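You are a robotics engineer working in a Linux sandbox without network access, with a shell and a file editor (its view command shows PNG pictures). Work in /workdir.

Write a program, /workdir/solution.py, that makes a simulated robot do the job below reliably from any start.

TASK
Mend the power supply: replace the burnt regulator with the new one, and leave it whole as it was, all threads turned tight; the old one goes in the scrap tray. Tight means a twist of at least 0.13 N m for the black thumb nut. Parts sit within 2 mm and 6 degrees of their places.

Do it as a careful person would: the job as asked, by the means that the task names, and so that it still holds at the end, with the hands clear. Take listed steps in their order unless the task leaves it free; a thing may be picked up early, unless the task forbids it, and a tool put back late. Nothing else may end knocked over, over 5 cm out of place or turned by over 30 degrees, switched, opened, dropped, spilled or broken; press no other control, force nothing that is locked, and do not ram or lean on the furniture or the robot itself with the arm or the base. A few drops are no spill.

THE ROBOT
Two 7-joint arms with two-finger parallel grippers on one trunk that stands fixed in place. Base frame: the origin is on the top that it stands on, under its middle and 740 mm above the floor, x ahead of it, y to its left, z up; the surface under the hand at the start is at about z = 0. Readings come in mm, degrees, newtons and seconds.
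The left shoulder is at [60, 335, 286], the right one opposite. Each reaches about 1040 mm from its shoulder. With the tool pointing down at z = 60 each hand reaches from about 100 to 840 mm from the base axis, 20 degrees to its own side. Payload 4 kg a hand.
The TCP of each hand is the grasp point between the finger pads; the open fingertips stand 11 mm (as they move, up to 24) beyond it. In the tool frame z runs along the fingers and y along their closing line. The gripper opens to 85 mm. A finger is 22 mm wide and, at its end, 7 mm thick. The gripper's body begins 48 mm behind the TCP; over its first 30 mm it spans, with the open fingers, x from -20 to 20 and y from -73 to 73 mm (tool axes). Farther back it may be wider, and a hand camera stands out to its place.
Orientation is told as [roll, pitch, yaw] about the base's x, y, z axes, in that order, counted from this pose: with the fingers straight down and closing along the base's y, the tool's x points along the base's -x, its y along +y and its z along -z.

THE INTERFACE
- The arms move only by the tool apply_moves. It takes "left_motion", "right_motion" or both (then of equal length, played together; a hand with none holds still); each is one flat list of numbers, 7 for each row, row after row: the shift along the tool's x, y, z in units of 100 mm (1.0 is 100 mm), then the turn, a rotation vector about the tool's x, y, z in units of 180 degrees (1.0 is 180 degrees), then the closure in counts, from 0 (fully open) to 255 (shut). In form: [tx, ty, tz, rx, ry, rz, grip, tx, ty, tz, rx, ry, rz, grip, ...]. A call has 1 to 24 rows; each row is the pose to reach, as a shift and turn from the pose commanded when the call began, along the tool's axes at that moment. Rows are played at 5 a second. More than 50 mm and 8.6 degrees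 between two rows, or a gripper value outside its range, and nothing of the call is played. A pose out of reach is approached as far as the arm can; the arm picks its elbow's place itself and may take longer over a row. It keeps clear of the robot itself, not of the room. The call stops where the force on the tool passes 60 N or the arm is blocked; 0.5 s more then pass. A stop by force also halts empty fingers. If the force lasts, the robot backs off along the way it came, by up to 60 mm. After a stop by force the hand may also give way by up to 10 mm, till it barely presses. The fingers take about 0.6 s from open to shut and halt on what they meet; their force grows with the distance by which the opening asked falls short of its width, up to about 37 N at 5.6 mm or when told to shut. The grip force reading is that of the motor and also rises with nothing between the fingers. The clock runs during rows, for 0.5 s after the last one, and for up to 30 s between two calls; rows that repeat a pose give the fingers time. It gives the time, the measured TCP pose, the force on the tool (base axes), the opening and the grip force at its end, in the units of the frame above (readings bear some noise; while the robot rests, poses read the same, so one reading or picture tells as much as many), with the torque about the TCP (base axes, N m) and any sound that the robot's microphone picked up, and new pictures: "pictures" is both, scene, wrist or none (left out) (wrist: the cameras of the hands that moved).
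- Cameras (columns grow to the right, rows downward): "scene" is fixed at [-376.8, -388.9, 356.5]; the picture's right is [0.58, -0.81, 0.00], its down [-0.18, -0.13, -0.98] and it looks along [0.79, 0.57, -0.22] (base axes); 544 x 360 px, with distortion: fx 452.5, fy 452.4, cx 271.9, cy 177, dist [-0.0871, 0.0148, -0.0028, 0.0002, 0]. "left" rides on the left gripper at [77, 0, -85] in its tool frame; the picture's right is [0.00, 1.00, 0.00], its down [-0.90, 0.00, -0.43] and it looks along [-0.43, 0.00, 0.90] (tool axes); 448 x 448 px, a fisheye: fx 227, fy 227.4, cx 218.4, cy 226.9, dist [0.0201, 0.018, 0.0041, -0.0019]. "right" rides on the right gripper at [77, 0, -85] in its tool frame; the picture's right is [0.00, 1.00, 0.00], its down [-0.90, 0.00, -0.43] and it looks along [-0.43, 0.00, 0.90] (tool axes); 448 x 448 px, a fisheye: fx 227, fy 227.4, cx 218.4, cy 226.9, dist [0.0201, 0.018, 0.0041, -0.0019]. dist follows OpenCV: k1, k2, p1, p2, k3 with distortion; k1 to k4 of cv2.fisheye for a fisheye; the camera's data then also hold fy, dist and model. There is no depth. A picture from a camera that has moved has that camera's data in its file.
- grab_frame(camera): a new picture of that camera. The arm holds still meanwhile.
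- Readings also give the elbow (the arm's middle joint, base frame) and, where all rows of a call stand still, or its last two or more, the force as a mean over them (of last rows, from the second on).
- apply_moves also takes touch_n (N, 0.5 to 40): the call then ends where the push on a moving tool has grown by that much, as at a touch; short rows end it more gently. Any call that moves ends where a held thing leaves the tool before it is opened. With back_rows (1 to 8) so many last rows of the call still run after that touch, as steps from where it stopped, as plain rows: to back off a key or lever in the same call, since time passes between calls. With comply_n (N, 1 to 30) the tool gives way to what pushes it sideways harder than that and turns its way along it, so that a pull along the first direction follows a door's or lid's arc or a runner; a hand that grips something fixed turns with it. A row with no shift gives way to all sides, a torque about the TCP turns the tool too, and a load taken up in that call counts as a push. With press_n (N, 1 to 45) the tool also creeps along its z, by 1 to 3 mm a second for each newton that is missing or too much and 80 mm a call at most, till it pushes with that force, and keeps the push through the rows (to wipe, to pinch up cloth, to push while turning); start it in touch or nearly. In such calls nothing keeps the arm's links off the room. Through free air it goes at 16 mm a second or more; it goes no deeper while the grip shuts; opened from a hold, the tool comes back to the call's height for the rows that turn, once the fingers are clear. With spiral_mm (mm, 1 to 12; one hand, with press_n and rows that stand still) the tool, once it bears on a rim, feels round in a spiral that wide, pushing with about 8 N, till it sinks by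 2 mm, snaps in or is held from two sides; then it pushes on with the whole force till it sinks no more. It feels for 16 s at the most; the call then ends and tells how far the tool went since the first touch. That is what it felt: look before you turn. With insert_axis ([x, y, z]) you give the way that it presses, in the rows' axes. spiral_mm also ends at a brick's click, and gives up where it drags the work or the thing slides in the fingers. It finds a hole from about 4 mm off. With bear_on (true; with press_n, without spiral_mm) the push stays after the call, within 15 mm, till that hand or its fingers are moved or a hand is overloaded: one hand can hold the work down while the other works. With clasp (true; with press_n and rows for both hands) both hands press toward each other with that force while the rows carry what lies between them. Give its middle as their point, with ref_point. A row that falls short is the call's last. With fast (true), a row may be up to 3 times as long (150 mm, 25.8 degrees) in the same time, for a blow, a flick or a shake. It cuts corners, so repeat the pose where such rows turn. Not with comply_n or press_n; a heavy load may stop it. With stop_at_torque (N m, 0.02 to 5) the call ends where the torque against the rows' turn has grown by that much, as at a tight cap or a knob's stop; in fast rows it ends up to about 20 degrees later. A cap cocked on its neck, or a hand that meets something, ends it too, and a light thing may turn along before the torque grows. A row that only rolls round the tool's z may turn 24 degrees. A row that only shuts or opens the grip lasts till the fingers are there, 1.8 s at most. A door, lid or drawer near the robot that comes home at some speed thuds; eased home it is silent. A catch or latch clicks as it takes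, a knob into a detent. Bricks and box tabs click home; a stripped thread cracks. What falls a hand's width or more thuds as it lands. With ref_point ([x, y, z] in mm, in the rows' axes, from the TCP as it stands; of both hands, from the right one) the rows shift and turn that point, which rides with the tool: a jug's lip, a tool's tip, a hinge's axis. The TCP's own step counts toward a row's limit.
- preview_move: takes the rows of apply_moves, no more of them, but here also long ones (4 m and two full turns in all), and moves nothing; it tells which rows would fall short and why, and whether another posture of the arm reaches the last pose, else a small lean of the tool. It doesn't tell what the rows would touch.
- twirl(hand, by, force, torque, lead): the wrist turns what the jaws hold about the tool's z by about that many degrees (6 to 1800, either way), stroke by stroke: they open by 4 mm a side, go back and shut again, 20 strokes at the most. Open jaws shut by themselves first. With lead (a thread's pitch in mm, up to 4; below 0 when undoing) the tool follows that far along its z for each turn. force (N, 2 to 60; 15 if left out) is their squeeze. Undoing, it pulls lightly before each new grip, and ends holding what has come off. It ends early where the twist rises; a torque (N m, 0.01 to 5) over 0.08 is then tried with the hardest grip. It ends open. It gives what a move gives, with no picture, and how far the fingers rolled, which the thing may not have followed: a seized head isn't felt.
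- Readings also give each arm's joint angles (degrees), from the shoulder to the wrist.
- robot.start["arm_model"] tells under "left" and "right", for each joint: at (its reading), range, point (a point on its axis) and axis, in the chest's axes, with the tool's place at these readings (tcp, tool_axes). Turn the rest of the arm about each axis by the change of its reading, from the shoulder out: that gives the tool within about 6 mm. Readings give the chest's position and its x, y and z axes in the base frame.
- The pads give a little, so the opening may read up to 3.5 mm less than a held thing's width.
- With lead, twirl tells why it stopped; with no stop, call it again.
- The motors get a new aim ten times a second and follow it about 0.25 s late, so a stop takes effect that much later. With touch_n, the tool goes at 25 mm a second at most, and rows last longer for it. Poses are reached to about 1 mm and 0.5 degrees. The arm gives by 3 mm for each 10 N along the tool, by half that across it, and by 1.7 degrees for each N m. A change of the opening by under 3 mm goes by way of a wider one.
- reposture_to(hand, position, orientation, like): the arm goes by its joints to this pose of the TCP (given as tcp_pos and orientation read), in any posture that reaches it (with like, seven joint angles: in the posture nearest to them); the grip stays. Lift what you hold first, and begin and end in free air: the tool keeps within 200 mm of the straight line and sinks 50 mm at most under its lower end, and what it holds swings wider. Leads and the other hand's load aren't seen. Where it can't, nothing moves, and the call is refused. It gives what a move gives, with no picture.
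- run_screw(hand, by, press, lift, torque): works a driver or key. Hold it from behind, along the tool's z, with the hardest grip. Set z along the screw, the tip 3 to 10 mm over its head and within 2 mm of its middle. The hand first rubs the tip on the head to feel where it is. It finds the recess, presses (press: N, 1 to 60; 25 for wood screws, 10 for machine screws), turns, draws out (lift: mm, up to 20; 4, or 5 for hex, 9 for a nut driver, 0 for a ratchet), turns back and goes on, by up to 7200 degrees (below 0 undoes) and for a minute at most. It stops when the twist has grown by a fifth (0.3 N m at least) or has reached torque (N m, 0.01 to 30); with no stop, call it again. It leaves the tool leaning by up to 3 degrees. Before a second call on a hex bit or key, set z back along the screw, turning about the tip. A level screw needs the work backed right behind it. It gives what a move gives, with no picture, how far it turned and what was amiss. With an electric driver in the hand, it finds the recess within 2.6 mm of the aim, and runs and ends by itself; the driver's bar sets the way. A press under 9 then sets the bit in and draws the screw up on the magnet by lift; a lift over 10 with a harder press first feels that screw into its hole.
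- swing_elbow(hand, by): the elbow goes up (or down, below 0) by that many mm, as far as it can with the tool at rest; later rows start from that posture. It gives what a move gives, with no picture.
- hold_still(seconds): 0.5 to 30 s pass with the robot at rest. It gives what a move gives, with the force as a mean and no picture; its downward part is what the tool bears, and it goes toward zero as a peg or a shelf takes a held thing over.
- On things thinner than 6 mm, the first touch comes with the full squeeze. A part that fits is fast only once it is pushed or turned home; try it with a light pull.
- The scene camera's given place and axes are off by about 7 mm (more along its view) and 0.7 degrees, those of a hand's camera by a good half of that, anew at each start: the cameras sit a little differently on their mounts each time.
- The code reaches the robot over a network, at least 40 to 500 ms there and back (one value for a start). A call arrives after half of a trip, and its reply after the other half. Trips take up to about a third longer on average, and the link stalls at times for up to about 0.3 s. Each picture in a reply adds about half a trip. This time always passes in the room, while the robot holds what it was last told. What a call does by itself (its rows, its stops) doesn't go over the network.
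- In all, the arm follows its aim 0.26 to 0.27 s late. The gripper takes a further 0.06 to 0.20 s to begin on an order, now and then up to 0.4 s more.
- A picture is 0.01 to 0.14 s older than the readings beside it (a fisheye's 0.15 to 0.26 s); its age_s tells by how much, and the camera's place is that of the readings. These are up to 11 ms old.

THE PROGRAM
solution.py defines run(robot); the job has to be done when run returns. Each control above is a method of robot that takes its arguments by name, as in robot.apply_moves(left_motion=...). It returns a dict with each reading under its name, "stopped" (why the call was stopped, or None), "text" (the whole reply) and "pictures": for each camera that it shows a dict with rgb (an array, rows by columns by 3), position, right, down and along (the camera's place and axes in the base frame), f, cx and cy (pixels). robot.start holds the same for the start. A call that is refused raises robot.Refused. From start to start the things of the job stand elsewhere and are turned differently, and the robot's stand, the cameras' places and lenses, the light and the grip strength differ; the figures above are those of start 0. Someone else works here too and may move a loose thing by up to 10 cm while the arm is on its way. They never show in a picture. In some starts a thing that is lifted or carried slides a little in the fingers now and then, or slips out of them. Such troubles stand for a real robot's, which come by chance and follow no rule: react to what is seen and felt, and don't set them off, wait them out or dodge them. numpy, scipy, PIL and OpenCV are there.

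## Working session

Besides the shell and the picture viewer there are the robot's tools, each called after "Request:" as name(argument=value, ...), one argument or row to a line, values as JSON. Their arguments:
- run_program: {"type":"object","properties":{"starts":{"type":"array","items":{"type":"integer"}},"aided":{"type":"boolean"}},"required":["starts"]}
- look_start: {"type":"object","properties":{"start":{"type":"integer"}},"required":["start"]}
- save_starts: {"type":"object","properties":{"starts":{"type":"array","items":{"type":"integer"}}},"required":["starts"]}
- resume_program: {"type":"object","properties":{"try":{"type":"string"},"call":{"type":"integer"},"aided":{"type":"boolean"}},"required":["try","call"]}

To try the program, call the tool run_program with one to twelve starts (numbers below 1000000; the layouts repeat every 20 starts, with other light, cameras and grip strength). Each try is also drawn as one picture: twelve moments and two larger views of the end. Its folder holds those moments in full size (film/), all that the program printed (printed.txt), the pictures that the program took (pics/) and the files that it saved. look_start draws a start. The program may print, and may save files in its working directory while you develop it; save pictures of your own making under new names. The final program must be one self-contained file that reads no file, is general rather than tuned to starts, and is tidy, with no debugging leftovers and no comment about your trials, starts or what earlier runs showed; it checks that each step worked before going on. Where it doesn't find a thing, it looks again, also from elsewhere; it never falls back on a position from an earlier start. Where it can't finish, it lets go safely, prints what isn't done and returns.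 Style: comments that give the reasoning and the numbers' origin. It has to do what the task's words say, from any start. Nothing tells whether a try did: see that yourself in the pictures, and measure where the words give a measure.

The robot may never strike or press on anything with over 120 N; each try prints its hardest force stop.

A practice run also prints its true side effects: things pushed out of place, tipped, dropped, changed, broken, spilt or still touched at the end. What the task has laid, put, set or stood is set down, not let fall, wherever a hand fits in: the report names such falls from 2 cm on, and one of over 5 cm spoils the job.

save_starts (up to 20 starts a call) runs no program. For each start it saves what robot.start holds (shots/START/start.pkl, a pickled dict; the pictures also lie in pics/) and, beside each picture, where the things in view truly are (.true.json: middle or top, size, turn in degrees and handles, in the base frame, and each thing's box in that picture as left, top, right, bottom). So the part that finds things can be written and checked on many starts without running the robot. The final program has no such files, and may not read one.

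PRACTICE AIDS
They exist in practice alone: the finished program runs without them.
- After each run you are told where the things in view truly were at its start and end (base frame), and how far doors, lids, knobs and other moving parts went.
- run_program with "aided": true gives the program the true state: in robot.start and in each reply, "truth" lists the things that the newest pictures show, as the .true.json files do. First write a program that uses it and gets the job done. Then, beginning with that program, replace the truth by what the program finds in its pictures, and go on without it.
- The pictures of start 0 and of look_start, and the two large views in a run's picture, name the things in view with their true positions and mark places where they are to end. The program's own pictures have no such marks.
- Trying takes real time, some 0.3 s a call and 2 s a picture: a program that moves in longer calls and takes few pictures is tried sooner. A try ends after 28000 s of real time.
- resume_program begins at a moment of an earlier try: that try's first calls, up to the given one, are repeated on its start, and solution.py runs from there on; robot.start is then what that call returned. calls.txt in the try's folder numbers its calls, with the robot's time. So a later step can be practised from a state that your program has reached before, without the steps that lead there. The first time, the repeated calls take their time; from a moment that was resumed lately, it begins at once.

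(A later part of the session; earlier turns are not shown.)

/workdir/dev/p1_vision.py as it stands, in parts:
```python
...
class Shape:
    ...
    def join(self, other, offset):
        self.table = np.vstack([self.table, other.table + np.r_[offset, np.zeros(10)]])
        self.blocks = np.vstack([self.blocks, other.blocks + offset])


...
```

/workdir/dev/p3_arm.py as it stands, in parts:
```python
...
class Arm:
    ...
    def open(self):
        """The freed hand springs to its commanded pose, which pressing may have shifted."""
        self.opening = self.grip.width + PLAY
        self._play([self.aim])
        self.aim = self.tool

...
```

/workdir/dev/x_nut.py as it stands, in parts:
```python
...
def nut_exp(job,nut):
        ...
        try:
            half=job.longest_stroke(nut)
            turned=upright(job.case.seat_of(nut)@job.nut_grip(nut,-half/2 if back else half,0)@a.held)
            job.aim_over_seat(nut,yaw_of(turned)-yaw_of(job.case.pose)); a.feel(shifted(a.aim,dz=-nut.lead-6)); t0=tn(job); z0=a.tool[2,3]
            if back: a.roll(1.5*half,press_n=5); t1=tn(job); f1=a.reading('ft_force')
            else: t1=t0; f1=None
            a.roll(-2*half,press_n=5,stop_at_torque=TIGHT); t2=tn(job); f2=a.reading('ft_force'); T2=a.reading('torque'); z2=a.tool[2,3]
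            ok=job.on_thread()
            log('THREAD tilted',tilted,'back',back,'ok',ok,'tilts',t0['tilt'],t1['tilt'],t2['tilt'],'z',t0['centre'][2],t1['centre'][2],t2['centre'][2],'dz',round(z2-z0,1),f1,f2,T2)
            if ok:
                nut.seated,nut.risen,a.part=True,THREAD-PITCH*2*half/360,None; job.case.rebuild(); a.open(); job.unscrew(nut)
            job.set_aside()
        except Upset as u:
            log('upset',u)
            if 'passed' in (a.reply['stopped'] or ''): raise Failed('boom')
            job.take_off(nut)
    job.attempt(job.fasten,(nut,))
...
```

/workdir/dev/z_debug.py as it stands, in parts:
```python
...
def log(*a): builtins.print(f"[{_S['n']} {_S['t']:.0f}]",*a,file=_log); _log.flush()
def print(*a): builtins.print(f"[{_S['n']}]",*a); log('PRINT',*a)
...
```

Request:
run_program(
  starts=[60,61,62,63,64,65,66,67,68,70],
  aided=true,
)

```text
start 60: the program ran to its end; ended at 1337 s after 981 calls; force stops 0; side effects: none; picture: runs/020_start60/film.png
truly, at the start (base frame, mm): power supply case middle [285.0, 149.0, 55.0], turned -100.0 degrees; regulator middle [160.0, 57.0, 7.0], turned 171.0 degrees; supply cover middle [290.0, 148.0, 84.0], turned -100.0 degrees; black thumb nut middle [299.0, 199.0, 109.0], turned -100.0 degrees; black thumb nut middle [282.0, 96.0, 109.0], turned -100.0 degrees; scrap tray top [307.0, -84.0, 4.0], turned -44.0 degrees; oscilloscope time knob middle [576.0, 489.0, 115.0], turned to 0.0 degrees (shut 0.0, open 270.0); oscilloscope scale knob middle [574.0, 531.0, 115.0], turned to 0.0 degrees (shut 0.0, open 270.0); oscilloscope level knob middle [575.0, 511.0, 72.0], turned to 0.0 degrees (shut 0.0, open 270.0); power supply leaflet middle [565.0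, 116.0, 133.0], turned -93.0 degrees; scrap tray middle [307.0, -84.0, 13.0], turned -44.0 degrees; oscilloscope middle [644.0, 620.0, 80.0], turned -87.0 degrees
truly, at the end (base frame, mm): power supply case middle [283.0, 146.0, 55.0], turned -101.0 degrees; regulator middle [160.0, 57.0, 7.0], turned 171.0 degrees; supply cover middle [289.0, 144.0, 84.0], turned -101.0 degrees; black thumb nut middle [299.0, 195.0, 109.0], turned -101.0 degrees; black thumb nut middle [279.0, 93.0, 109.0], turned 128.0 degrees; scrap tray top [307.0, -84.0, 4.0], turned -44.0 degrees; scrap tray middle [307.0, -84.0, 13.0], turned -44.0 degrees; power supply leaflet middle [565.0, 116.0, 133.0], turned -93.0 degrees; oscilloscope scale knob middle [574.0, 531.0, 115.0], turned to 0.0 degrees (shut 0.0, open 270.0); oscilloscope time knob middle [576.0, 489.0, 115.0], turned to 0.0 degrees (shut 0.0, open 270.0); oscilloscope level knob middle [575.0, 511.0, 72.0], turned to 0.0 degrees (shut 0.0, open 270.0); oscilloscope middle [644.0, 620.0, 80.0], turned -87.0 degrees
truly, parts that move: oscilloscope time knob turns from 0 (shut) to 270 (open) degrees: 0 at the start, 0 to 0 on the way, 0 at the end; oscilloscope scale knob turns from 0 (shut) to 270 (open) degrees: 0 at the start, 0 to 0 on the way, 0 at the end; oscilloscope level knob turns from 0 (shut) to 270 (open) degrees: 0 at the start, 0 to 0 on the way, 0 at the end
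[980] Done: the new regulator is in, the supply is closed, and the burnt one is in the scrap tray.

start 61: the program ran to its end; ended at 230 s after 117 calls; force stops 0; side effects: none; picture: runs/020_start61/film.png
truly, at the start (base frame, mm): power supply case middle [274.0, 233.0, 55.0], turned -92.0 degrees; regulator middle [354.0, 48.0, 7.0], turned -39.0 degrees; supply cover middle [280.0, 233.0, 84.0], turned -92.0 degrees; black thumb nut middle [282.0, 285.0, 109.0], turned -92.0 degrees; black thumb nut middle [278.0, 181.0, 109.0], turned -92.0 degrees; scrap tray top [434.0, -160.0, 4.0], turned -90.0 degrees; oscilloscope scale knob middle [674.0, 531.0, 115.0], turned to 0.0 degrees (shut 0.0, open 270.0); oscilloscope time knob middle [676.0, 489.0, 115.0], turned to 0.0 degrees (shut 0.0, open 270.0); oscilloscope level knob middle [675.0, 511.0, 72.0], turned to 0.0 degrees (shut 0.0, open 270.0); power supply leaflet middle [537.0, 183.0, 133.0], turned -88.0 degrees; oscilloscope middle [744.0, 620.0, 80.0], turned -87.0 degrees; scrap tray middle [434.0, -160.0, 13.0], turned -90.0 degrees
truly, at the end (base frame, mm): power supply case middle [275.0, 233.0, 55.0], turned -92.0 degrees; regulator middle [354.0, 48.0, 7.0], turned -39.0 degrees; supply cover middle [281.0, 232.0, 84.0], turned -92.0 degrees; black thumb nut middle [282.0, 284.0, 109.0], turned -92.0 degrees; black thumb nut middle [138.0, 64.0, 6.0], turned 70.0 degrees; scrap tray top [434.0, -160.0, 4.0], turned -90.0 degrees; power supply leaflet middle [537.0, 183.0, 133.0], turned -88.0 degrees; oscilloscope scale knob middle [674.0, 531.0, 115.0], turned to 0.0 degrees (shut 0.0, open 270.0); oscilloscope time knob middle [676.0, 489.0, 115.0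], turned to 0.0 degrees (shut 0.0, open 270.0)
truly, parts that move: oscilloscope scale knob turns from 0 (shut) to 270 (open) degrees: 0 at the start, 0 to 0 on the way, 0 at the end; oscilloscope time knob turns from 0 (shut) to 270 (open) degrees: 0 at the start, 0 to 0 on the way, 0 at the end; oscilloscope level knob turns from 0 (shut) to 270 (open) degrees: 0 at the start, 0 to 0 on the way, 0 at the end
[116] Trying again: the first nut has moved.
[116] Stopped: upset in experiment. Not done: take off the second nut.

start 62: the program ran to its end; ended at 1441 s after 986 calls; force stops 0; side effects: none; picture: runs/020_start62/film.png
truly, at the start (base frame, mm): power supply case middle [327.0, 224.0, 55.0], turned -47.0 degrees; regulator middle [281.0, -35.0, 7.0], turned -12.0 degrees; supply cover middle [332.0, 228.0, 84.0], turned -47.0 degrees; black thumb nut middle [296.0, 266.0, 109.0], turned -47.0 degrees; black thumb nut middle [367.0, 190.0, 109.0], turned -47.0 degrees; scrap tray top [384.0, -60.0, 4.0], turned -90.0 degrees; scrap tray middle [384.0, -60.0, 13.0], turned -90.0 degrees; oscilloscope time knob middle [626.0, 589.0, 115.0], turned to 0.0 degrees (shut 0.0, open 270.0); power supply leaflet middle [647.0, 189.0, 133.0], turned -90.0 degrees; oscilloscope scale knob middle [624.0, 631.0, 115.0], turned to 0.0 degrees (shut 0.0, open 270.0); oscilloscope level knob middle [625.0, 611.0, 72.0], turned to 0.0 degrees (shut 0.0, open 270.0); tool box lid middle [663.0, -280.0, 167.0], turned to -0.0 degrees (shut 0.0, open 105.0); sixth socket switch middle [806.0, 505.0, 337.0], turned to 7.0 degrees (shut -7.0, open 7.0); fifth socket switch middle [806.0, 535.0, 337.0], turned to -7.0 degrees (shut -7.0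, open 7.0)
truly, at the end (base frame, mm): power supply case middle [329.0, 224.0, 55.0], turned -46.0 degrees; regulator middle [281.0, -35.0, 7.0], turned -12.0 degrees; supply cover middle [333.0, 228.0, 84.0], turned -46.0 degrees; black thumb nut middle [297.0, 265.0, 109.0], turned -46.0 degrees; black thumb nut middle [369.0, 190.0, 109.0], turned 80.0 degrees; scrap tray top [384.0, -60.0, 4.0], turned -90.0 degrees; power supply leaflet middle [647.0, 189.0, 133.0], turned -90.0 degrees; scrap tray middle [384.0, -60.0, 13.0], turned -90.0 degrees; oscilloscope time knob middle [626.0, 589.0, 115.0], turned to 0.0 degrees (shut 0.0, open 270.0); oscilloscope scale knob middle [624.0, 631.0, 115.0], turned to 0.0 degrees (shut 0.0, open 270.0); oscilloscope level knob middle [625.0, 611.0, 72.0], turned to 0.0 degrees (shut 0.0, open 270.0)
truly, parts that move: oscilloscope time knob turns from 0 (shut) to 270 (open) degrees: 0 at the start, 0 to 0 on the way, 0 at the end; oscilloscope scale knob turns from 0 (shut) to 270 (open) degrees: 0 at the start, 0 to 0 on the way, 0 at the end; oscilloscope level knob turns from 0 (shut) to 270 (open) degrees: 0 at the start, 0 to 0 on the way, 0 at the end; tool box lid turns from 0 (shut) to 105 (open) degrees: -0 at the start, -0 to -0 on the way, -0 at the end; sixth socket switch turns from -7 (shut) to 7 (open) degrees: 7 at the start, 7 to 7 on the way, 7 at the end; fifth socket switch turns from -7 (shut) to 7 (open) degrees: -7 at the start, -7 to -7 on the way, -7 at the end
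[856] Trying again: the first nut was not where it was last seen.
[985] Done: the new regulator is in, the supply is closed, and the burnt one is in the scrap tray.

start 63: the program ran to its end; ended at 1467 s after 899 calls; force stops 0; side effects: none; picture: runs/020_start63/film.png
truly, at the start (base frame, mm): power supply case middle [235.0, 141.0, 55.0], turned -119.0 degrees; regulator middle [264.0, -29.0, 7.0], turned -117.0 degrees; supply cover middle [241.0, 138.0, 84.0], turned -119.0 degrees; black thumb nut middle [266.0, 184.0, 109.0], turned -119.0 degrees; black thumb nut middle [215.0, 93.0, 109.0], turned -119.0 degrees; scrap tray top [384.0, -160.0, 4.0], turned -90.0 degrees; oscilloscope time knob middle [626.0, 489.0, 115.0], turned to 0.0 degrees (shut 0.0, open 270.0); oscilloscope scale knob middle [624.0, 531.0, 115.0], turned to 0.0 degrees (shut 0.0, open 270.0); oscilloscope level knob middle [625.0, 511.0, 72.0], turned to 0.0 degrees (shut 0.0, open 270.0); power supply leaflet middle [625.0, 53.0, 133.0], turned -88.0 degrees; scrap tray middle [384.0, -160.0, 13.0], turned -90.0 degrees
truly, at the end (base frame, mm): power supply case middle [232.0, 141.0, 55.0], turned -120.0 degrees; regulator middle [264.0, -29.0, 7.0], turned -117.0 degrees; supply cover middle [237.0, 138.0, 84.0], turned -120.0 degrees; black thumb nut middle [264.0, 183.0, 109.0], turned -120.0 degrees; black thumb nut middle [211.0, 93.0, 109.0], turned -106.0 degrees; scrap tray top [384.0, -160.0, 4.0], turned -90.0 degrees; oscilloscope scale knob middle [624.0, 531.0, 115.0], turned to 0.0 degrees (shut 0.0, open 270.0); oscilloscope time knob middle [626.0, 489.0, 115.0], turned to 0.0 degrees (shut 0.0, open 270.0); scrap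 tray middle [384.0, -160.0, 13.0], turned -90.0 degrees; oscilloscope level knob middle [625.0, 511.0, 72.0], turned to 0.0 degrees (shut 0.0, open 270.0)
truly, parts that move: oscilloscope time knob turns from 0 (shut) to 270 (open) degrees: 0 at the start, 0 to 0 on the way, 0 at the end; oscilloscope scale knob turns from 0 (shut) to 270 (open) degrees: 0 at the start, 0 to 0 on the way, 0 at the end; oscilloscope level knob turns from 0 (shut) to 270 (open) degrees: 0 at the start, 0 to 0 on the way, 0 at the end
[898] Done: the new regulator is in, the supply is closed, and the burnt one is in the scrap tray.

start 64: the program ran to its end; ended at 1395 s after 858 calls; force stops 0; side effects: none; picture: runs/020_start64/film.png
truly, at the start (base frame, mm): power supply case middle [284.0, 233.0, 55.0], turned -114.0 degrees; regulator middle [194.0, -42.0, 7.0], turned 133.0 degrees; supply cover middle [290.0, 230.0, 84.0], turned -114.0 degrees; black thumb nut middle [311.0, 278.0, 109.0], turned -114.0 degrees; black thumb nut middle [269.0, 183.0, 109.0], turned -114.0 degrees; scrap tray top [352.0, 27.0, 4.0], turned -170.0 degrees; oscilloscope scale knob middle [674.0, 481.0, 115.0], turned to 0.0 degrees (shut 0.0, open 270.0); oscilloscope time knob middle [676.0, 439.0, 115.0], turned to 0.0 degrees (shut 0.0, open 270.0); power supply leaflet middle [577.0, 4.0, 133.0], turned -91.0 degrees; oscilloscope level knob middle [675.0, 461.0, 72.0], turned to 0.0 degrees (shut 0.0, open 270.0); scrap tray middle [352.0, 27.0, 13.0], turned -170.0 degrees; oscilloscope middle [744.0, 570.0, 80.0], turned -87.0 degrees; fifth socket switch middle [856.0, 385.0, 337.0], turned to -7.0 degrees (shut -7.0, open 7.0); sixth socket switch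 middle [856.0, 355.0, 337.0], turned to 7.0 degrees (shut -7.0, open 7.0)
truly, at the end (base frame, mm): power supply case middle [284.0, 232.0, 55.0], turned -114.0 degrees; regulator middle [194.0, -42.0, 7.0], turned 133.0 degrees; supply cover middle [290.0, 230.0, 84.0], turned -114.0 degrees; black thumb nut middle [311.0, 277.0, 109.0], turned -113.0 degrees; black thumb nut middle [159.0, 156.0, 6.0], turned -146.0 degrees; scrap tray top [352.0, 27.0, 4.0], turned -170.0 degrees; scrap tray middle [352.0, 27.0, 13.0], turned -170.0 degrees; oscilloscope scale knob middle [674.0, 481.0, 115.0], turned to 0.0 degrees (shut 0.0, open 270.0)
truly, parts that move: oscilloscope scale knob turns from 0 (shut) to 270 (open) degrees: 0 at the start, 0 to 0 on the way, 0 at the end; oscilloscope time knob turns from 0 (shut) to 270 (open) degrees: 0 at the start, 0 to 0 on the way, 0 at the end; oscilloscope level knob turns from 0 (shut) to 270 (open) degrees: 0 at the start, 0 to 0 on the way, 0 at the end; fifth socket switch turns from -7 (shut) to 7 (open) degrees: -7 at the start, -7 to -7 on the way, -7 at the end; sixth socket switch turns from -7 (shut) to 7 (open) degrees: 7 at the start, 7 to 7 on the way, 7 at the end
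[681] Trying again: the thread did not catch.
[700] Trying again: the thread did not catch.
[718] Trying again: the thread did not catch.
[736] Trying again: the thread did not catch.
[754] Trying again: the thread did not catch.
[772] Trying again: the thread did not catch.
[793] Trying again: the thread did not catch.
[812] Trying again: the thread did not catch.
[830] Trying again: the thread did not catch.
[851] Trying again: the thread did not catch.
[851] Stopped: the step went wrong ten times. Not done: take off the second nut.

start 65: the program ran to its end; ended at 1434 s after 1071 calls; force stops 0; side effects: none; picture: runs/020_start65/film.png
truly, at the start (base frame, mm): power supply case middle [445.0, 241.0, 55.0], turned -76.0 degrees; regulator middle [279.0, -47.0, 7.0], turned 174.0 degrees; supply cover middle [450.0, 243.0, 84.0], turned -76.0 degrees; black thumb nut middle [438.0, 293.0, 109.0], turned -76.0 degrees; black thumb nut middle [463.0, 192.0, 109.0], turned -76.0 degrees; scrap tray top [413.0, -37.0, 4.0], turned 170.0 degrees; oscilloscope scale knob middle [674.0, 581.0, 115.0], turned to 0.0 degrees (shut 0.0, open 270.0); oscilloscope time knob middle [676.0, 539.0, 115.0], turned to 0.0 degrees (shut 0.0, open 270.0); oscilloscope level knob middle [675.0, 561.0, 72.0], turned to 0.0 degrees (shut 0.0, open 270.0); scrap tray middle [413.0, -37.0, 13.0], turned 170.0 degrees; oscilloscope middle [744.0, 670.0, 80.0], turned -87.0 degrees; fifth socket switch middle [856.0, 485.0, 337.0], turned to -7.0 degrees (shut -7.0, open 7.0); sixth socket switch middle [856.0, 455.0, 337.0], turned to 7.0 degrees (shut -7.0, open 7.0); power supply leaflet middle [684.0, 161.0, 133.0], turned -82.0 degrees
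truly, at the end (base frame, mm): power supply case middle [443.0, 239.0, 55.0], turned -78.0 degrees; regulator middle [279.0, -47.0, 7.0], turned 174.0 degrees; supply cover middle [449.0, 241.0, 84.0], turned -78.0 degrees; black thumb nut middle [438.0, 291.0, 109.0], turned -78.0 degrees; black thumb nut middle [460.0, 190.0, 109.0], turned -42.0 degrees; scrap tray top [413.0, -37.0, 4.0], turned 170.0 degrees; power supply leaflet middle [684.0, 161.0, 133.0], turned -82.0 degrees; scrap tray middle [413.0, -37.0, 13.0], turned 170.0 degrees; oscilloscope time knob middle [676.0, 539.0, 115.0], turned to 0.0 degrees (shut 0.0, open 270.0)
truly, parts that move: oscilloscope scale knob turns from 0 (shut) to 270 (open) degrees: 0 at the start, 0 to 0 on the way, 0 at the end; oscilloscope time knob turns from 0 (shut) to 270 (open) degrees: 0 at the start, 0 to 0 on the way, 0 at the end; oscilloscope level knob turns from 0 (shut) to 270 (open) degrees: 0 at the start, 0 to 0 on the way, 0 at the end; fifth socket switch turns from -7 (shut) to 7 (open) degrees: -7 at the start, -7 to -7 on the way, -7 at the end; sixth socket switch turns from -7 (shut) to 7 (open) degrees: 7 at the start, 7 to 7 on the way, 7 at the end; tool box lid turns from 0 (shut) to 105 (open) degrees: -0 at the start, -0 to -0 on the way, -0 at the end
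[1070] Done: the new regulator is in, the supply is closed, and the burnt one is in the scrap tray.

start 66: the program ran to its end; ended at 215 s after 124 calls; force stops 0; side effects: none; picture: runs/020_start66/film.png
truly, at the start (base frame, mm): power supply case middle [196.0, 91.0, 55.0], turned -66.0 degrees; regulator middle [394.0, -157.0, 7.0], turned 104.0 degrees; supply cover middle [202.0, 94.0, 84.0], turned -66.0 degrees; black thumb nut middle [181.0, 141.0, 109.0], turned -66.0 degrees; black thumb nut middle [223.0, 46.0, 109.0], turned -66.0 degrees; scrap tray top [434.0, -310.0, 4.0], turned -90.0 degrees; power supply leaflet middle [589.0, 70.0, 133.0], turned -96.0 degrees; scrap tray middle [434.0, -310.0, 13.0], turned -90.0 degrees
truly, at the end (base frame, mm): power supply case middle [196.0, 90.0, 55.0], turned -66.0 degrees; regulator middle [394.0, -157.0, 7.0], turned 104.0 degrees; supply cover middle [202.0, 93.0, 84.0], turned -66.0 degrees; black thumb nut middle [181.0, 140.0, 109.0], turned -66.0 degrees; black thumb nut middle [295.0, 107.0, 6.0], turned -50.0 degrees; scrap tray top [434.0, -310.0, 4.0], turned -90.0 degrees; power supply leaflet middle [589.0, 70.0, 133.0], turned -96.0 degrees; oscilloscope time knob middle [676.0, 339.0, 115.0], turned to 0.0 degrees (shut 0.0, open 270.0)
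truly, parts that move: oscilloscope time knob turns from 0 (shut) to 270 (open) degrees: 0 at the start, 0 to 0 on the way, 0 at the end; oscilloscope level knob turns from 0 (shut) to 270 (open) degrees: 0 at the start, 0 to 0 on the way, 0 at the end
[123] Trying again: the first nut has moved.
[123] Stopped: upset in experiment. Not done: take off the second nut.

start 67: the program ran to its end; ended at 1503 s after 1066 calls; force stops 0; side effects: none; picture: runs/020_start67/film.png
truly, at the start (base frame, mm): power supply case middle [264.0, 27.0, 55.0], turned -69.0 degrees; regulator middle [175.0, -150.0, 7.0], turned 122.0 degrees; supply cover middle [270.0, 29.0, 84.0], turned -69.0 degrees; black thumb nut middle [251.0, 77.0, 109.0], turned -69.0 degrees; black thumb nut middle [289.0, -20.0, 109.0], turned -69.0 degrees; scrap tray top [307.0, -163.0, 4.0], turned -85.0 degrees; power supply leaflet middle [552.0, 47.0, 133.0], turned -69.0 degrees; scrap tray middle [307.0, -163.0, 13.0], turned -85.0 degrees; oscilloscope time knob middle [576.0, 389.0, 115.0], turned to 0.0 degrees (shut 0.0, open 270.0); oscilloscope scale knob middle [574.0, 431.0, 115.0], turned to 0.0 degrees (shut 0.0, open 270.0); sixth socket switch middle [756.0, 305.0, 337.0], turned to 7.0 degrees (shut -7.0, open 7.0)
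truly, at the end (base frame, mm): power supply case middle [263.0, 23.0, 55.0], turned -71.0 degrees; regulator middle [175.0, -150.0, 7.0], turned 122.0 degrees; supply cover middle [269.0, 25.0, 84.0], turned -71.0 degrees; black thumb nut middle [252.0, 75.0, 109.0], turned -71.0 degrees; black thumb nut middle [286.0, -24.0, 109.0], turned 58.0 degrees; scrap tray top [307.0, -163.0, 4.0], turned -85.0 degrees; scrap tray middle [307.0, -163.0, 13.0], turned -85.0 degrees; power supply leaflet middle [552.0, 47.0, 133.0], turned -69.0 degrees; tool box lid middle [613.0, -480.0, 167.0], turned to -0.0 degrees (shut 0.0, open 105.0); tool box middle [614.0, -480.0, 62.0], turned -92.0 degrees
truly, parts that move: oscilloscope time knob turns from 0 (shut) to 270 (open) degrees: 0 at the start, 0 to 0 on the way, 0 at the end; oscilloscope scale knob turns from 0 (shut) to 270 (open) degrees: 0 at the start, 0 to 0 on the way, 0 at the end; sixth socket switch turns from -7 (shut) to 7 (open) degrees: 7 at the start, 7 to 7 on the way, 7 at the end; tool box lid turns from 0 (shut) to 105 (open) degrees: -0 at the start, -0 to -0 on the way, -0 at the end
[1065] Done: the new regulator is in, the supply is closed, and the burnt one is in the scrap tray.

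start 68: the program ran to its end; ended at 1528 s after 1062 calls; force stops 0; side effects: none; picture: runs/020_start68/film.png
truly, at the start (base frame, mm): power supply case middle [389.0, 138.0, 55.0], turned -95.0 degrees; regulator middle [383.0, -17.0, 7.0], turned 103.0 degrees; supply cover middle [395.0, 137.0, 84.0], turned -95.0 degrees; black thumb nut middle [399.0, 189.0, 109.0], turned -95.0 degrees; black thumb nut middle [391.0, 86.0, 109.0], turned -95.0 degrees; scrap tray top [303.0, -171.0, 4.0], turned 164.0 degrees; oscilloscope time knob middle [676.0, 439.0, 115.0], turned to 0.0 degrees (shut 0.0, open 270.0); oscilloscope scale knob middle [674.0, 481.0, 115.0], turned to 0.0 degrees (shut 0.0, open 270.0); oscilloscope level knob middle [675.0, 461.0, 72.0], turned to 0.0 degrees (shut 0.0, open 270.0); scrap tray middle [303.0, -171.0, 13.0], turned 164.0 degrees; power supply leaflet middle [683.0, 86.0, 133.0], turned -80.0 degrees; fifth socket switch middle [856.0, 385.0, 337.0], turned to -7.0 degrees (shut -7.0, open 7.0); sixth socket switch middle [856.0, 355.0, 337.0], turned to 7.0 degrees (shut -7.0, open 7.0); oscilloscope middle [744.0, 570.0, 80.0], turned -87.0 degrees
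truly, at the end (base frame, mm): power supply case middle [387.0, 137.0, 55.0], turned -96.0 degrees; regulator middle [383.0, -17.0, 7.0], turned 103.0 degrees; supply cover middle [393.0, 136.0, 84.0], turned -96.0 degrees; black thumb nut middle [398.0, 188.0, 109.0], turned -96.0 degrees; black thumb nut middle [387.0, 84.0, 109.0], turned -101.0 degrees; scrap tray top [303.0, -171.0, 4.0], turned 164.0 degrees; power supply leaflet middle [683.0, 86.0, 133.0], turned -80.0 degrees; scrap tray middle [303.0, -171.0, 13.0], turned 164.0 degrees
truly, parts that move: oscilloscope time knob turns from 0 (shut) to 270 (open) degrees: 0 at the start, 0 to 0 on the way, 0 at the end; oscilloscope scale knob turns from 0 (shut) to 270 (open) degrees: 0 at the start, 0 to 0 on the way, 0 at the end; oscilloscope level knob turns from 0 (shut) to 270 (open) degrees: 0 at the start, 0 to 0 on the way, 0 at the end; fifth socket switch turns from -7 (shut) to 7 (open) degrees: -7 at the start, -7 to -7 on the way, -7 at the end; sixth socket switch turns from -7 (shut) to 7 (open) degrees: 7 at the start, 7 to 7 on the way, 7 at the end; tool box lid turns from 0 (shut) to 105 (open) degrees: -0 at the start, -0 to -0 on the way, -0 at the end
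[1061] Done: the new regulator is in, the supply is closed, and the burnt one is in the scrap tray.

start 70: the program ran to its end; ended at 1441 s after 1001 calls; force stops 0; side effects: none; picture: runs/020_start70/film.png
truly, at the start (base frame, mm): power supply case middle [133.0, 130.0, 55.0], turned -105.0 degrees; regulator middle [277.0, -248.0, 7.0], turned -89.0 degrees; supply cover middle [139.0, 129.0, 84.0], turned -105.0 degrees; black thumb nut middle [153.0, 179.0, 109.0], turned -105.0 degrees; black thumb nut middle [126.0, 79.0, 109.0], turned -105.0 degrees; scrap tray top [282.0, -105.0, 4.0], turned 54.0 degrees; oscilloscope scale knob middle [574.0, 481.0, 115.0], turned to 0.0 degrees (shut 0.0, open 270.0); oscilloscope time knob middle [576.0, 439.0, 115.0], turned to 0.0 degrees (shut 0.0, open 270.0); power supply leaflet middle [593.0, 49.0, 133.0], turned -89.0 degrees; oscilloscope level knob middle [575.0, 461.0, 72.0], turned to 0.0 degrees (shut 0.0, open 270.0); fifth socket switch middle [756.0, 385.0, 337.0], turned to -7.0 degrees (shut -7.0, open 7.0); sixth socket switch middle [756.0, 355.0, 337.0], turned to 7.0 degrees (shut -7.0, open 7.0); scrap tray middle [282.0, -105.0, 13.0], turned 54.0 degrees; oscilloscope middle [644.0, 570.0, 80.0], turned -87.0 degrees
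truly, at the end (base frame, mm): power supply case middle [130.0, 129.0, 55.0], turned -107.0 degrees; regulator middle [277.0, -248.0, 7.0], turned -89.0 degrees; supply cover middle [136.0, 128.0, 84.0], turned -107.0 degrees; black thumb nut middle [151.0, 177.0, 109.0], turned -106.0 degrees; black thumb nut middle [121.0, 78.0, 109.0], turned 157.0 degrees; scrap tray top [282.0, -105.0, 4.0], turned 54.0 degrees; oscilloscope scale knob middle [574.0, 481.0, 115.0], turned to 0.0 degrees (shut 0.0, open 270.0); scrap tray middle [282.0, -105.0, 13.0], turned 54.0 degrees; oscilloscope time knob middle [576.0, 439.0, 115.0], turned to 0.0 degrees (shut 0.0, open 270.0); oscilloscope level knob middle [575.0, 461.0, 72.0], turned to 0.0 degrees (shut 0.0, open 270.0); oscilloscope middle [644.0, 570.0, 80.0], turned -87.0 degrees
truly, parts that move: oscilloscope scale knob turns from 0 (shut) to 270 (open) degrees: 0 at the start, 0 to 0 on the way, 0 at the end; oscilloscope time knob turns from 0 (shut) to 270 (open) degrees: 0 at the start, 0 to 0 on the way, 0 at the end; oscilloscope level knob turns from 0 (shut) to 270 (open) degrees: 0 at the start, 0 to 0 on the way, 0 at the end; fifth socket switch turns from -7 (shut) to 7 (open) degrees: -7 at the start, -7 to -7 on the way, -7 at the end; sixth socket switch turns from -7 (shut) to 7 (open) degrees: 7 at the start, 7 to 7 on the way, 7 at the end
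[872] Trying again: the first nut was not where it was last seen.
[1000] Done: the new regulator is in, the supply is closed, and the burnt one is in the scrap tray.
```

```bash
cd /workdir/runs; for v in 0 1 2; do echo "close $v: $(grep -h "CLOSE $v" 020_*/log.txt | awk '{printf "%s ", $5}')"; done; grep -h CLOSE 020_*/log.txt | awk '{n[$5]++; s[$5]+=$6} END {for (k in n) printf "t%s n%d gap %.2f; ", k,n[k],s[k]/n[k]}'; echo; for r in 020_*; do grep -h "THREAD\|upset" $r/log.txt | sed -E "s/^\[([0-9]+) [0-9]+\]/${r:9}\/\1/; s/THREAD tilted/T/; s/back/B/; s/tilts//" | cut -c1-135; done
```

```text
close 0: 0 0 0 4 1 9 0 0 9 0 0 0 6 3 5 4 3 3 3 0 2 0 0 0 0 0 3 3 10 3 3 0 
close 1: 2 0 2 3 1 0 0 0 3 0 0 1 0 3 3 4 1 0 3 0 0 0 0 0 1 0 0 0 0 3 0 2 
close 2: 2 2 3 3 1 0 0 0 3 0 1 3 0 3 3 2 1 2 2 0 0 0 1 0 2 2 2 2 0 1 0 3 
t0 n44 gap 21.68; t1 n10 gap 21.68; t2 n13 gap 21.79; t3 n21 gap 22.07; t4 n3 gap 22.43; t5 n1 gap 22.30; t6 n1 gap 22.60; t9 n2 gap 22.60; t10 n1 gap 23.00; 
60/226 T 1 B 1 ok True  0 0 0 z 114.0 114.0 114.0 dz -4.5 [-0.6, -2.1, 3.8] [-0.4, -0.1, 0.2] [0.03, 0.02, -0.11]
60/291 T 0 B 0 ok True  0 0 0 z 114.0 114.0 113.0 dz -0.8 None [-0.2, -1.5, 4.7] [-0.04, 0.0, 0.02]
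60/351 T 1 B 1 ok True  0 0 0 z 117.0 114.0 113.0 dz -3.7 [1.3, -0.6, 5.4] [-0.7, -0.9, 4.0] [-0.04, 0.03, 0.01]
60/434 T 1 B 0 ok True  0 0 0 z 116.0 116.0 113.0 dz -2.1 None [0.4, -3.1, 4.7] [-0.03, 0.03, 0.0]
60/497 T 0 B 1 ok True  0 0 0 z 114.0 114.0 113.0 dz -6.0 [-0.5, -0.8, 4.6] [-0.3, -1.2, 4.1] [-0.07, 0.0, -0.03]
60/568 T 1 B 1 ok True  9 0 0 z 116.0 114.0 113.0 dz -7.9 [0.5, -1.2, 3.9] [3.4, -0.9, 4.3] [-0.12, -0.01, 0.06]
60/643 T 0 B 0 ok True  0 0 0 z 114.0 114.0 113.0 dz -0.6 None [3.0, -1.5, 4.0] [0.0, -0.17, 0.03]
60/708 T 1 B 1 ok True  0 0 0 z 114.0 114.0 114.0 dz -4.7 [-0.3, -3.7, 4.7] [0.5, 0.1, 0.9] [-0.01, -0.02, -0.1]
60/769 T 1 B 0 ok True  0 0 0 z 116.0 116.0 113.0 dz -1.3 None [1.6, -2.4, 4.1] [0.01, 0.01, -0.01]
60/832 T 0 B 1 ok True  0 0 0 z 114.0 114.0 113.0 dz -6.1 [-1.2, -0.9, 3.9] [1.2, -2.5, 5.7] [0.07, -0.11, 0.03]
61/116 PRINT Stopped: upset in experiment. Not done: take off the second nut.
62/226 T 1 B 1 ok True  12 0 0 z 117.0 114.0 114.0 dz -8.4 [-1.3, -0.5, 4.6] [-0.7, 0.1, 0.6] [0.06, 0.01, -0.03]
62/299 T 0 B 0 ok False  1 1 1 z 116.0 116.0 116.0 dz -0.1 None [0.5, -1.5, 5.0] [0.01, 0.01, 0.01]
62/373 T 1 B 1 ok True  0 0 0 z 114.0 114.0 113.0 dz -6.6 [0.7, -1.9, 3.6] [-0.8, -1.0, 3.4] [-0.08, 0.04, 0.05]
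62/443 T 1 B 0 ok True  0 0 0 z 114.0 114.0 113.0 dz -0.6 None [-1.0, -0.6, 5.0] [-0.02, 0.01, -0.03]
62/519 T 0 B 1 ok True  0 0 0 z 114.0 114.0 113.0 dz -6.4 [-0.5, -1.1, 2.7] [-0.3, -1.2, 1.9] [-0.03, 0.02, -0.03]
62/605 T 1 B 1 ok True  0 0 0 z 114.0 114.0 114.0 dz -4.1 [-1.2, -0.6, 4.6] [-0.3, 0.1, 0.1] [0.04, -0.01, -0.06]
62/666 T 0 B 0 ok True  0 0 0 z 114.0 114.0 113.0 dz -0.8 None [-3.7, -4.5, 5.4] [0.05, -0.08, 0.06]
62/740 T 1 B 1 ok True  0 0 0 z 114.0 114.0 114.0 dz -4.3 [-1.0, -3.9, 4.9] [0.9, -0.5, 0.8] [-0.01, 0.02, -0.06]
62/806 T 1 B 0 ok True  0 0 0 z 114.0 114.0 113.0 dz -0.5 None [-1.5, -1.1, 4.5] [0.03, 0.19, -0.01]
62/850 upset the first nut has moved
63/237 T 1 B 1 ok True  0 0 0 z 114.0 114.0 113.0 dz -5.7 [-0.2, -4.5, 4.3] [2.8, -5.0, 4.7] [-0.01, 0.03, 0.02]
63/300 T 0 B 0 ok True  0 0 0 z 114.0 114.0 113.0 dz -0.7 None [-0.3, -0.8, 3.9] [-0.06, -0.01, 0.01]
63/390 T 1 B 1 ok True  0 0 0 z 115.0 114.0 113.0 dz -6.9 [-0.4, -4.8, 2.6] [0.7, -4.3, 5.2] [-0.04, -0.05, 0.0]
63/459 T 1 B 0 ok True  0 0 0 z 114.0 114.0 113.0 dz -0.6 None [0.2, -1.6, 4.2] [-0.06, 0.01, 0.01]
63/541 T 0 B 1 ok False  0 1 1 z 117.0 116.0 116.0 dz 0.7 [-0.3, -1.0, 6.4] [0.6, -0.7, 3.6] [-0.01, -0.05, 0.01]
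63/561 upset the first nut has moved
63/567 upset the first nut was not where it was last seen
63/603 T 1 B 1 ok True  5 0 0 z 116.0 114.0 113.0 dz -7.0 [-0.2, -3.5, 4.0] [-1.5, -3.2, 5.6] [-0.01, -0.01, 0.02]
63/665 T 1 B 0 ok True  0 0 0 z 114.0 114.0 113.0 dz -0.7 None [-1.0, -4.4, 3.8] [0.07, 0.01, -0.03]
63/742 T 0 B 1 ok True  0 0 0 z 114.0 114.0 113.0 dz -5.6 [-0.3, -4.9, 5.3] [-1.5, -2.8, 2.2] [-0.02, 0.0, 0.0]
64/224 T 1 B 1 ok True  3 0 0 z 116.0 114.0 114.0 dz -7.6 [-0.8, -0.5, 4.0] [0.3, 0.1, 0.6] [-0.01, 0.04, -0.04]
64/287 T 0 B 0 ok True  0 0 0 z 114.0 114.0 113.0 dz -0.7 None [0.7, -2.0, 5.7] [-0.03, -0.01, -0.01]
64/329 upset the first nut slipped out
64/345 upset the first nut has moved
64/351 upset the first nut was not where it was last seen
64/385 T 1 B 1 ok False  180 180 180 z 109.0 109.0 109.0 dz -0.1 [-2.3, 1.1, 5.6] [0.0, -0.2, 4.9] [0.02, 0.0, 0.01]
64/393 upset the first nut slipped out
64/463 T 0 B 0 ok False  180 180 180 z 109.0 109.0 109.0 dz -0.1 None [1.7, -1.7, 4.7] [-0.04, -0.02, 0.04]
64/471 upset the first nut slipped out
64/514 T 1 B 1 ok False  179 179 179 z 116.0 116.0 116.0 dz -0.1 [-0.2, -0.6, 4.4] [-0.2, 1.0, 5.4] [0.04, 0.02, -0.02]
64/560 T 1 B 0 ok False  180 180 180 z 109.0 109.0 109.0 dz -0.2 None [-0.4, -1.6, 4.8] [0.01, 0.01, -0.01]
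64/636 T 0 B 1 ok False  180 180 180 z 116.0 116.0 116.0 dz 0.0 [-0.9, 0.8, 4.4] [-0.8, -1.4, 4.0] [-0.04, 0.0, 0.01]
65/211 T 1 B 1 ok True  0 0 0 z 114.0 114.0 113.0 dz -4.2 [-1.2, 1.6, 4.5] [1.5, 0.4, 0.2] [-0.04, 0.0, 0.02]
65/279 T 0 B 0 ok True  0 0 0 z 114.0 114.0 113.0 dz -0.7 None [-1.5, 0.9, 4.6] [0.0, 0.0, 0.03]
65/371 T 1 B 1 ok True  0 0 0 z 114.0 114.0 113.0 dz -6.4 [-1.1, 0.2, 4.2] [-0.2, -0.1, 3.0] [0.01, -0.03, -0.01]
65/437 T 1 B 0 ok True  0 0 0 z 114.0 114.0 113.0 dz -0.7 None [-1.8, 0.0, 5.8] [-0.15, 0.01, -0.03]
65/527 T 0 B 1 ok True  0 0 0 z 114.0 114.0 113.0 dz -6.3 [1.5, 0.3, 2.1] [2.1, 1.2, 3.6] [0.08, 0.0, -0.01]
65/612 T 1 B 1 ok True  0 0 0 z 114.0 114.0 114.0 dz -4.3 [-0.2, 0.9, 3.1] [1.6, 0.2, 0.6] [-0.01, 0.04, -0.07]
65/676 T 0 B 0 ok True  0 0 0 z 114.0 114.0 113.0 dz -0.6 None [-1.6, 1.5, 6.4] [0.07, 0.02, -0.01]
65/767 T 1 B 1 ok True  0 0 0 z 114.0 114.0 113.0 dz -3.7 [-2.4, -0.1, 4.6] [0.1, -0.3, 0.8] [0.01, 0.02, -0.06]
65/839 T 1 B 0 ok True  0 0 0 z 114.0 114.0 113.0 dz -0.8 None [-3.4, 0.9, 5.7] [-0.04, 0.05, -0.03]
65/915 T 0 B 1 ok True  0 0 0 z 114.0 114.0 113.0 dz -6.1 [-0.3, 0.0, 1.9] [-1.4, 0.0, 4.3] [0.05, 0.05, 0.02]
66/123 PRINT Stopped: upset in experiment. Not done: take off the second nut.
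67/229 T 1 B 1 ok True  0 0 0 z 114.0 114.0 113.0 dz -5.0 [-1.0, 0.0, 4.3] [-0.3, 1.7, 6.8] [0.3, -0.03, 0.0]
67/302 T 0 B 0 ok True  0 0 0 z 114.0 114.0 113.0 dz -0.7 None [-2.0, 1.5, 3.9] [-0.01, 0.01, 0.01]
67/394 T 1 B 1 ok True  0 0 0 z 114.0 114.0 113.0 dz -5.3 [1.1, -1.7, 3.3] [6.6, 1.3, 3.1] [0.23, -0.18, 0.0]
67/467 T 1 B 0 ok True  6 6 0 z 115.0 115.0 113.0 dz -3.2 None [-3.1, -3.3, 4.2] [-0.03, 0.06, 0.01]
67/528 T 0 B 1 ok True  0 0 0 z 114.0 114.0 113.0 dz -5.4 [-2.2, 2.4, 4.6] [-2.0, 1.0, 6.8] [0.05, -0.07, 0.0]
67/619 T 1 B 1 ok True  0 0 0 z 114.0 114.0 113.0 dz -5.5 [-1.5, 1.7, 4.8] [0.5, 1.4, 4.9] [0.03, 0.0, 0.04]
67/683 T 0 B 0 ok True  0 0 0 z 114.0 114.0 113.0 dz -0.9 None [-3.5, -1.0, 5.0] [0.08, 0.02, -0.03]
67/784 T 1 B 1 ok True  0 0 0 z 114.0 114.0 113.0 dz -5.1 [1.9, -2.1, 2.0] [1.8, 0.7, 5.7] [0.02, 0.05, 0.07]
67/851 T 1 B 0 ok True  0 0 0 z 114.0 114.0 113.0 dz -0.6 None [-1.6, 1.3, 4.9] [0.16, -0.07, -0.01]
67/916 T 0 B 1 ok True  0 0 0 z 114.0 114.0 113.0 dz -5.8 [-2.1, 0.0, 5.3] [-0.5, 0.7, 5.1] [0.07, 0.02, 0.0]
68/226 T 1 B 1 ok True  0 0 0 z 114.0 114.0 114.0 dz -4.7 [2.7, 0.7, 4.1] [0.5, -0.6, 0.7] [-0.04, -0.01, -0.1]
68/284 T 0 B 0 ok True  0 0 0 z 114.0 114.0 113.0 dz -1.1 None [-2.6, 0.3, 3.5] [0.06, 0.07, 0.03]
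68/373 T 1 B 1 ok True  0 0 0 z 114.0 114.0 113.0 dz -6.5 [-1.2, 0.3, 4.5] [-0.4, -2.0, 3.1] [-0.03, -0.01, 0.0]
68/464 T 1 B 0 ok True  0 0 0 z 114.0 114.0 113.0 dz -0.6 None [-0.5, -1.8, 3.4] [0.01, -0.01, -0.03]
68/526 T 0 B 1 ok True  0 0 0 z 114.0 114.0 113.0 dz -6.6 [1.4, -0.9, 1.7] [1.6, -2.2, 2.7] [0.14, 0.04, -0.01]
68/592 T 1 B 1 ok True  0 0 0 z 114.0 114.0 114.0 dz -4.3 [0.1, 1.4, 3.4] [0.1, 0.4, -0.6] [0.0, 0.01, -0.11]
68/686 T 0 B 0 ok True  7 7 0 z 116.0 116.0 113.0 dz -4.9 None [-1.3, 3.1, 6.0] [0.08, -0.01, 0.02]
68/766 T 1 B 1 ok True  0 0 0 z 114.0 114.0 114.0 dz -4.5 [-1.0, 0.1, 4.5] [-0.1, -1.8, 0.7] [0.0, -0.02, -0.08]
68/855 T 1 B 0 ok True  0 0 0 z 114.0 114.0 113.0 dz -0.9 None [-0.8, -1.0, 5.4] [0.01, 0.05, -0.01]
68/917 T 0 B 1 ok True  0 0 0 z 114.0 114.0 113.0 dz -5.9 [-0.1, -0.5, 2.8] [0.3, 0.4, 3.1] [-0.01, 0.06, 0.01]
68/937 upset the first nut slipped out
70/229 T 1 B 1 ok True  0 0 0 z 114.0 114.0 114.0 dz -3.9 [-0.6, -3.0, 4.8] [-0.4, -0.1, -1.3] [-0.06, -0.03, -0.08]
70/298 T 0 B 0 ok True  0 0 0 z 114.0 114.0 113.0 dz -0.6 None [-0.6, -1.8, 4.7] [-0.03, 0.02, 0.01]
70/362 T 1 B 1 ok True  0 0 0 z 114.0 114.0 114.0 dz -5.3 [-0.1, -4.0, 2.7] [0.0, -0.7, 0.1] [-0.04, -0.01, 0.01]
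70/442 T 1 B 0 ok True  0 0 0 z 114.0 114.0 113.0 dz -0.9 None [1.0, -2.2, 5.2] [0.0, -0.03, 0.05]
70/541 T 0 B 1 ok True  0 0 0 z 114.0 114.0 114.0 dz -4.2 [0.1, -5.4, 6.9] [0.1, 0.6, -0.4] [0.02, -0.04, -0.03]
70/632 T 1 B 1 ok True  0 0 0 z 116.0 114.0 113.0 dz -3.2 [2.1, -3.5, 7.0] [-0.2, -1.0, 4.7] [0.02, 0.02, 0.04]
70/694 T 0 B 0 ok True  0 0 0 z 114.0 114.0 113.0 dz -0.7 None [0.7, -2.0, 3.4] [0.0, -0.15, 0.02]
70/767 T 1 B 1 ok True  3 0 0 z 116.0 114.0 113.0 dz -7.6 [0.7, -3.8, 3.4] [4.1, -3.6, 5.5] [-0.03, 0.01, -0.01]
70/829 T 1 B 0 ok True  6 6 0 z 115.0 115.0 114.0 dz -1.5 None [-1.0, -0.6, 3.0] [-0.03, 0.01, -0.01]
70/866 upset the first nut has moved
```

```bash
cd /workdir/runs; python3 - <<'EOF'
import glob,re,numpy as np
for f in sorted(glob.glob('020_*/log.txt')):
    for l in open(f):
        if 'UNDO' in l or 'REDO' in l:
            v=np.array(eval(l[l.index('O [')+2:])); a=(v[:,0]-v[0,0]+180)%360-180
            print(f[4:11],l.split()[2],' '.join(f'{x:.0f}:{t:.2f}' for x,t in zip(a,v[:,1])))
EOF
```

```text
start60 UNDO 0:-0.14 2:-0.12 4:-0.13 6:-0.13 8:-0.07 10:-0.07 12:0.01 14:-0.04 16:0.00 18:0.06 20:0.02 22:0.01 24:0.02 26:-0.02
start60 REDO 0:0.01 -2:0.04 -4:0.02 -6:-0.01 -8:0.01 -10:0.03 -12:0.04 -14:0.09 -16:0.10 -18:0.12 -20:0.09 -22:0.10 -24:0.14 -25:-0.02 -28:0.20 -30:0.06 -32:0.16 -34:0.09 -35:0.09 -37:0.13
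start62 UNDO 0:-0.09 2:-0.09 4:-0.08 6:-0.06 8:-0.07 10:-0.13 12:-0.07 14:-0.03 16:-0.05 18:-0.05 20:-0.02 22:-0.04 24:0.00 26:-0.02
start62 REDO 0:0.03 -2:-0.05 -4:0.01 -6:0.08 -8:0.05 -10:0.06 -12:0.06 -14:0.01 -16:0.15 -18:0.10 -20:0.03 -22:0.12 -24:0.05 -26:0.18 -28:0.12 -30:0.17 -32:0.18 -34:0.05 -36:0.06 -38:0.18
start63 UNDO 0:-0.01 2:0.08 4:-0.01 6:0.05 8:-0.09 10:0.02 12:-0.01 14:0.05 16:0.02 18:-0.04 20:0.05 22:0.00 24:-0.02 26:-0.04
start63 REDO 0:0.06 -2:0.02 -4:0.00 -6:0.06 -8:0.04 -10:0.08 -12:-0.02 -14:-0.03 -16:0.01 -18:-0.02 -20:0.14 -22:0.13 -24:0.15 -26:0.00 -28:0.22 -30:0.18 -32:0.11 -33:0.17 -36:0.11 -37:0.06
start65 UNDO 0:-0.14 2:-0.13 4:-0.07 6:-0.01 8:-0.08 10:-0.19 12:-0.14 14:-0.08 16:-0.05 18:-0.08 20:-0.16 22:-0.11 24:-0.09 26:-0.11
start65 REDO 0:0.08 -2:0.06 -4:0.22 -6:0.16 -8:0.14 -10:0.16 -12:0.20 -14:0.20 -16:0.10 -18:0.24 -20:0.19 -22:0.03 -24:0.02 -26:0.19 -28:0.13 -30:0.10 -32:0.19 -34:0.05 -36:0.13 -38:0.24
start67 UNDO 0:0.05 2:0.01 4:-0.08 6:0.01 8:-0.13 10:-0.09 12:-0.10 14:-0.10 16:0.03 18:-0.05 20:0.00 22:0.03 24:0.08 26:0.03
start67 REDO 0:0.00 -2:0.05 -4:0.05 -6:0.09 -8:0.00 -10:0.01 -12:0.18 -14:-0.08 -16:0.19 -18:0.13 -20:0.07 -22:0.20 -24:0.14 -26:0.21 -28:0.07 -30:0.12 -32:0.10 -34:0.10 -36:0.11 -38:0.37
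start68 UNDO 0:-0.05 2:-0.16 4:-0.08 6:-0.12 8:-0.05 10:-0.08 12:-0.14 14:0.04 16:-0.07 18:0.05 20:0.00 22:-0.04 24:-0.08 26:-0.07
start68 REDO 0:0.06 -2:0.09 -4:0.08 -6:-0.06 -8:0.05 -10:0.14 -12:0.12 -14:0.04 -16:0.06 -18:0.03 -20:0.18 -22:0.06 -24:0.10 -26:0.14 -28:0.17 -30:0.25 -32:0.18 -34:0.23 -36:0.12 -38:0.18
start70 UNDO 0:-0.08 2:-0.13 4:0.00 6:-0.06 8:-0.04 10:-0.19 12:-0.09 14:-0.01 16:0.01 18:0.05 20:-0.07 22:-0.02 24:-0.10 26:-0.06
start70 REDO 0:0.02 -2:0.11 -4:0.18 -6:0.05 -8:-0.01 -10:-0.08 -12:0.13 -14:0.06 -16:0.19 -18:0.24 -20:0.21 -22:0.18 -24:0.16 -26:0.20 -28:0.15 -30:0.29 -32:0.13 -34:0.23 -36:0.18 -38:0.15
```

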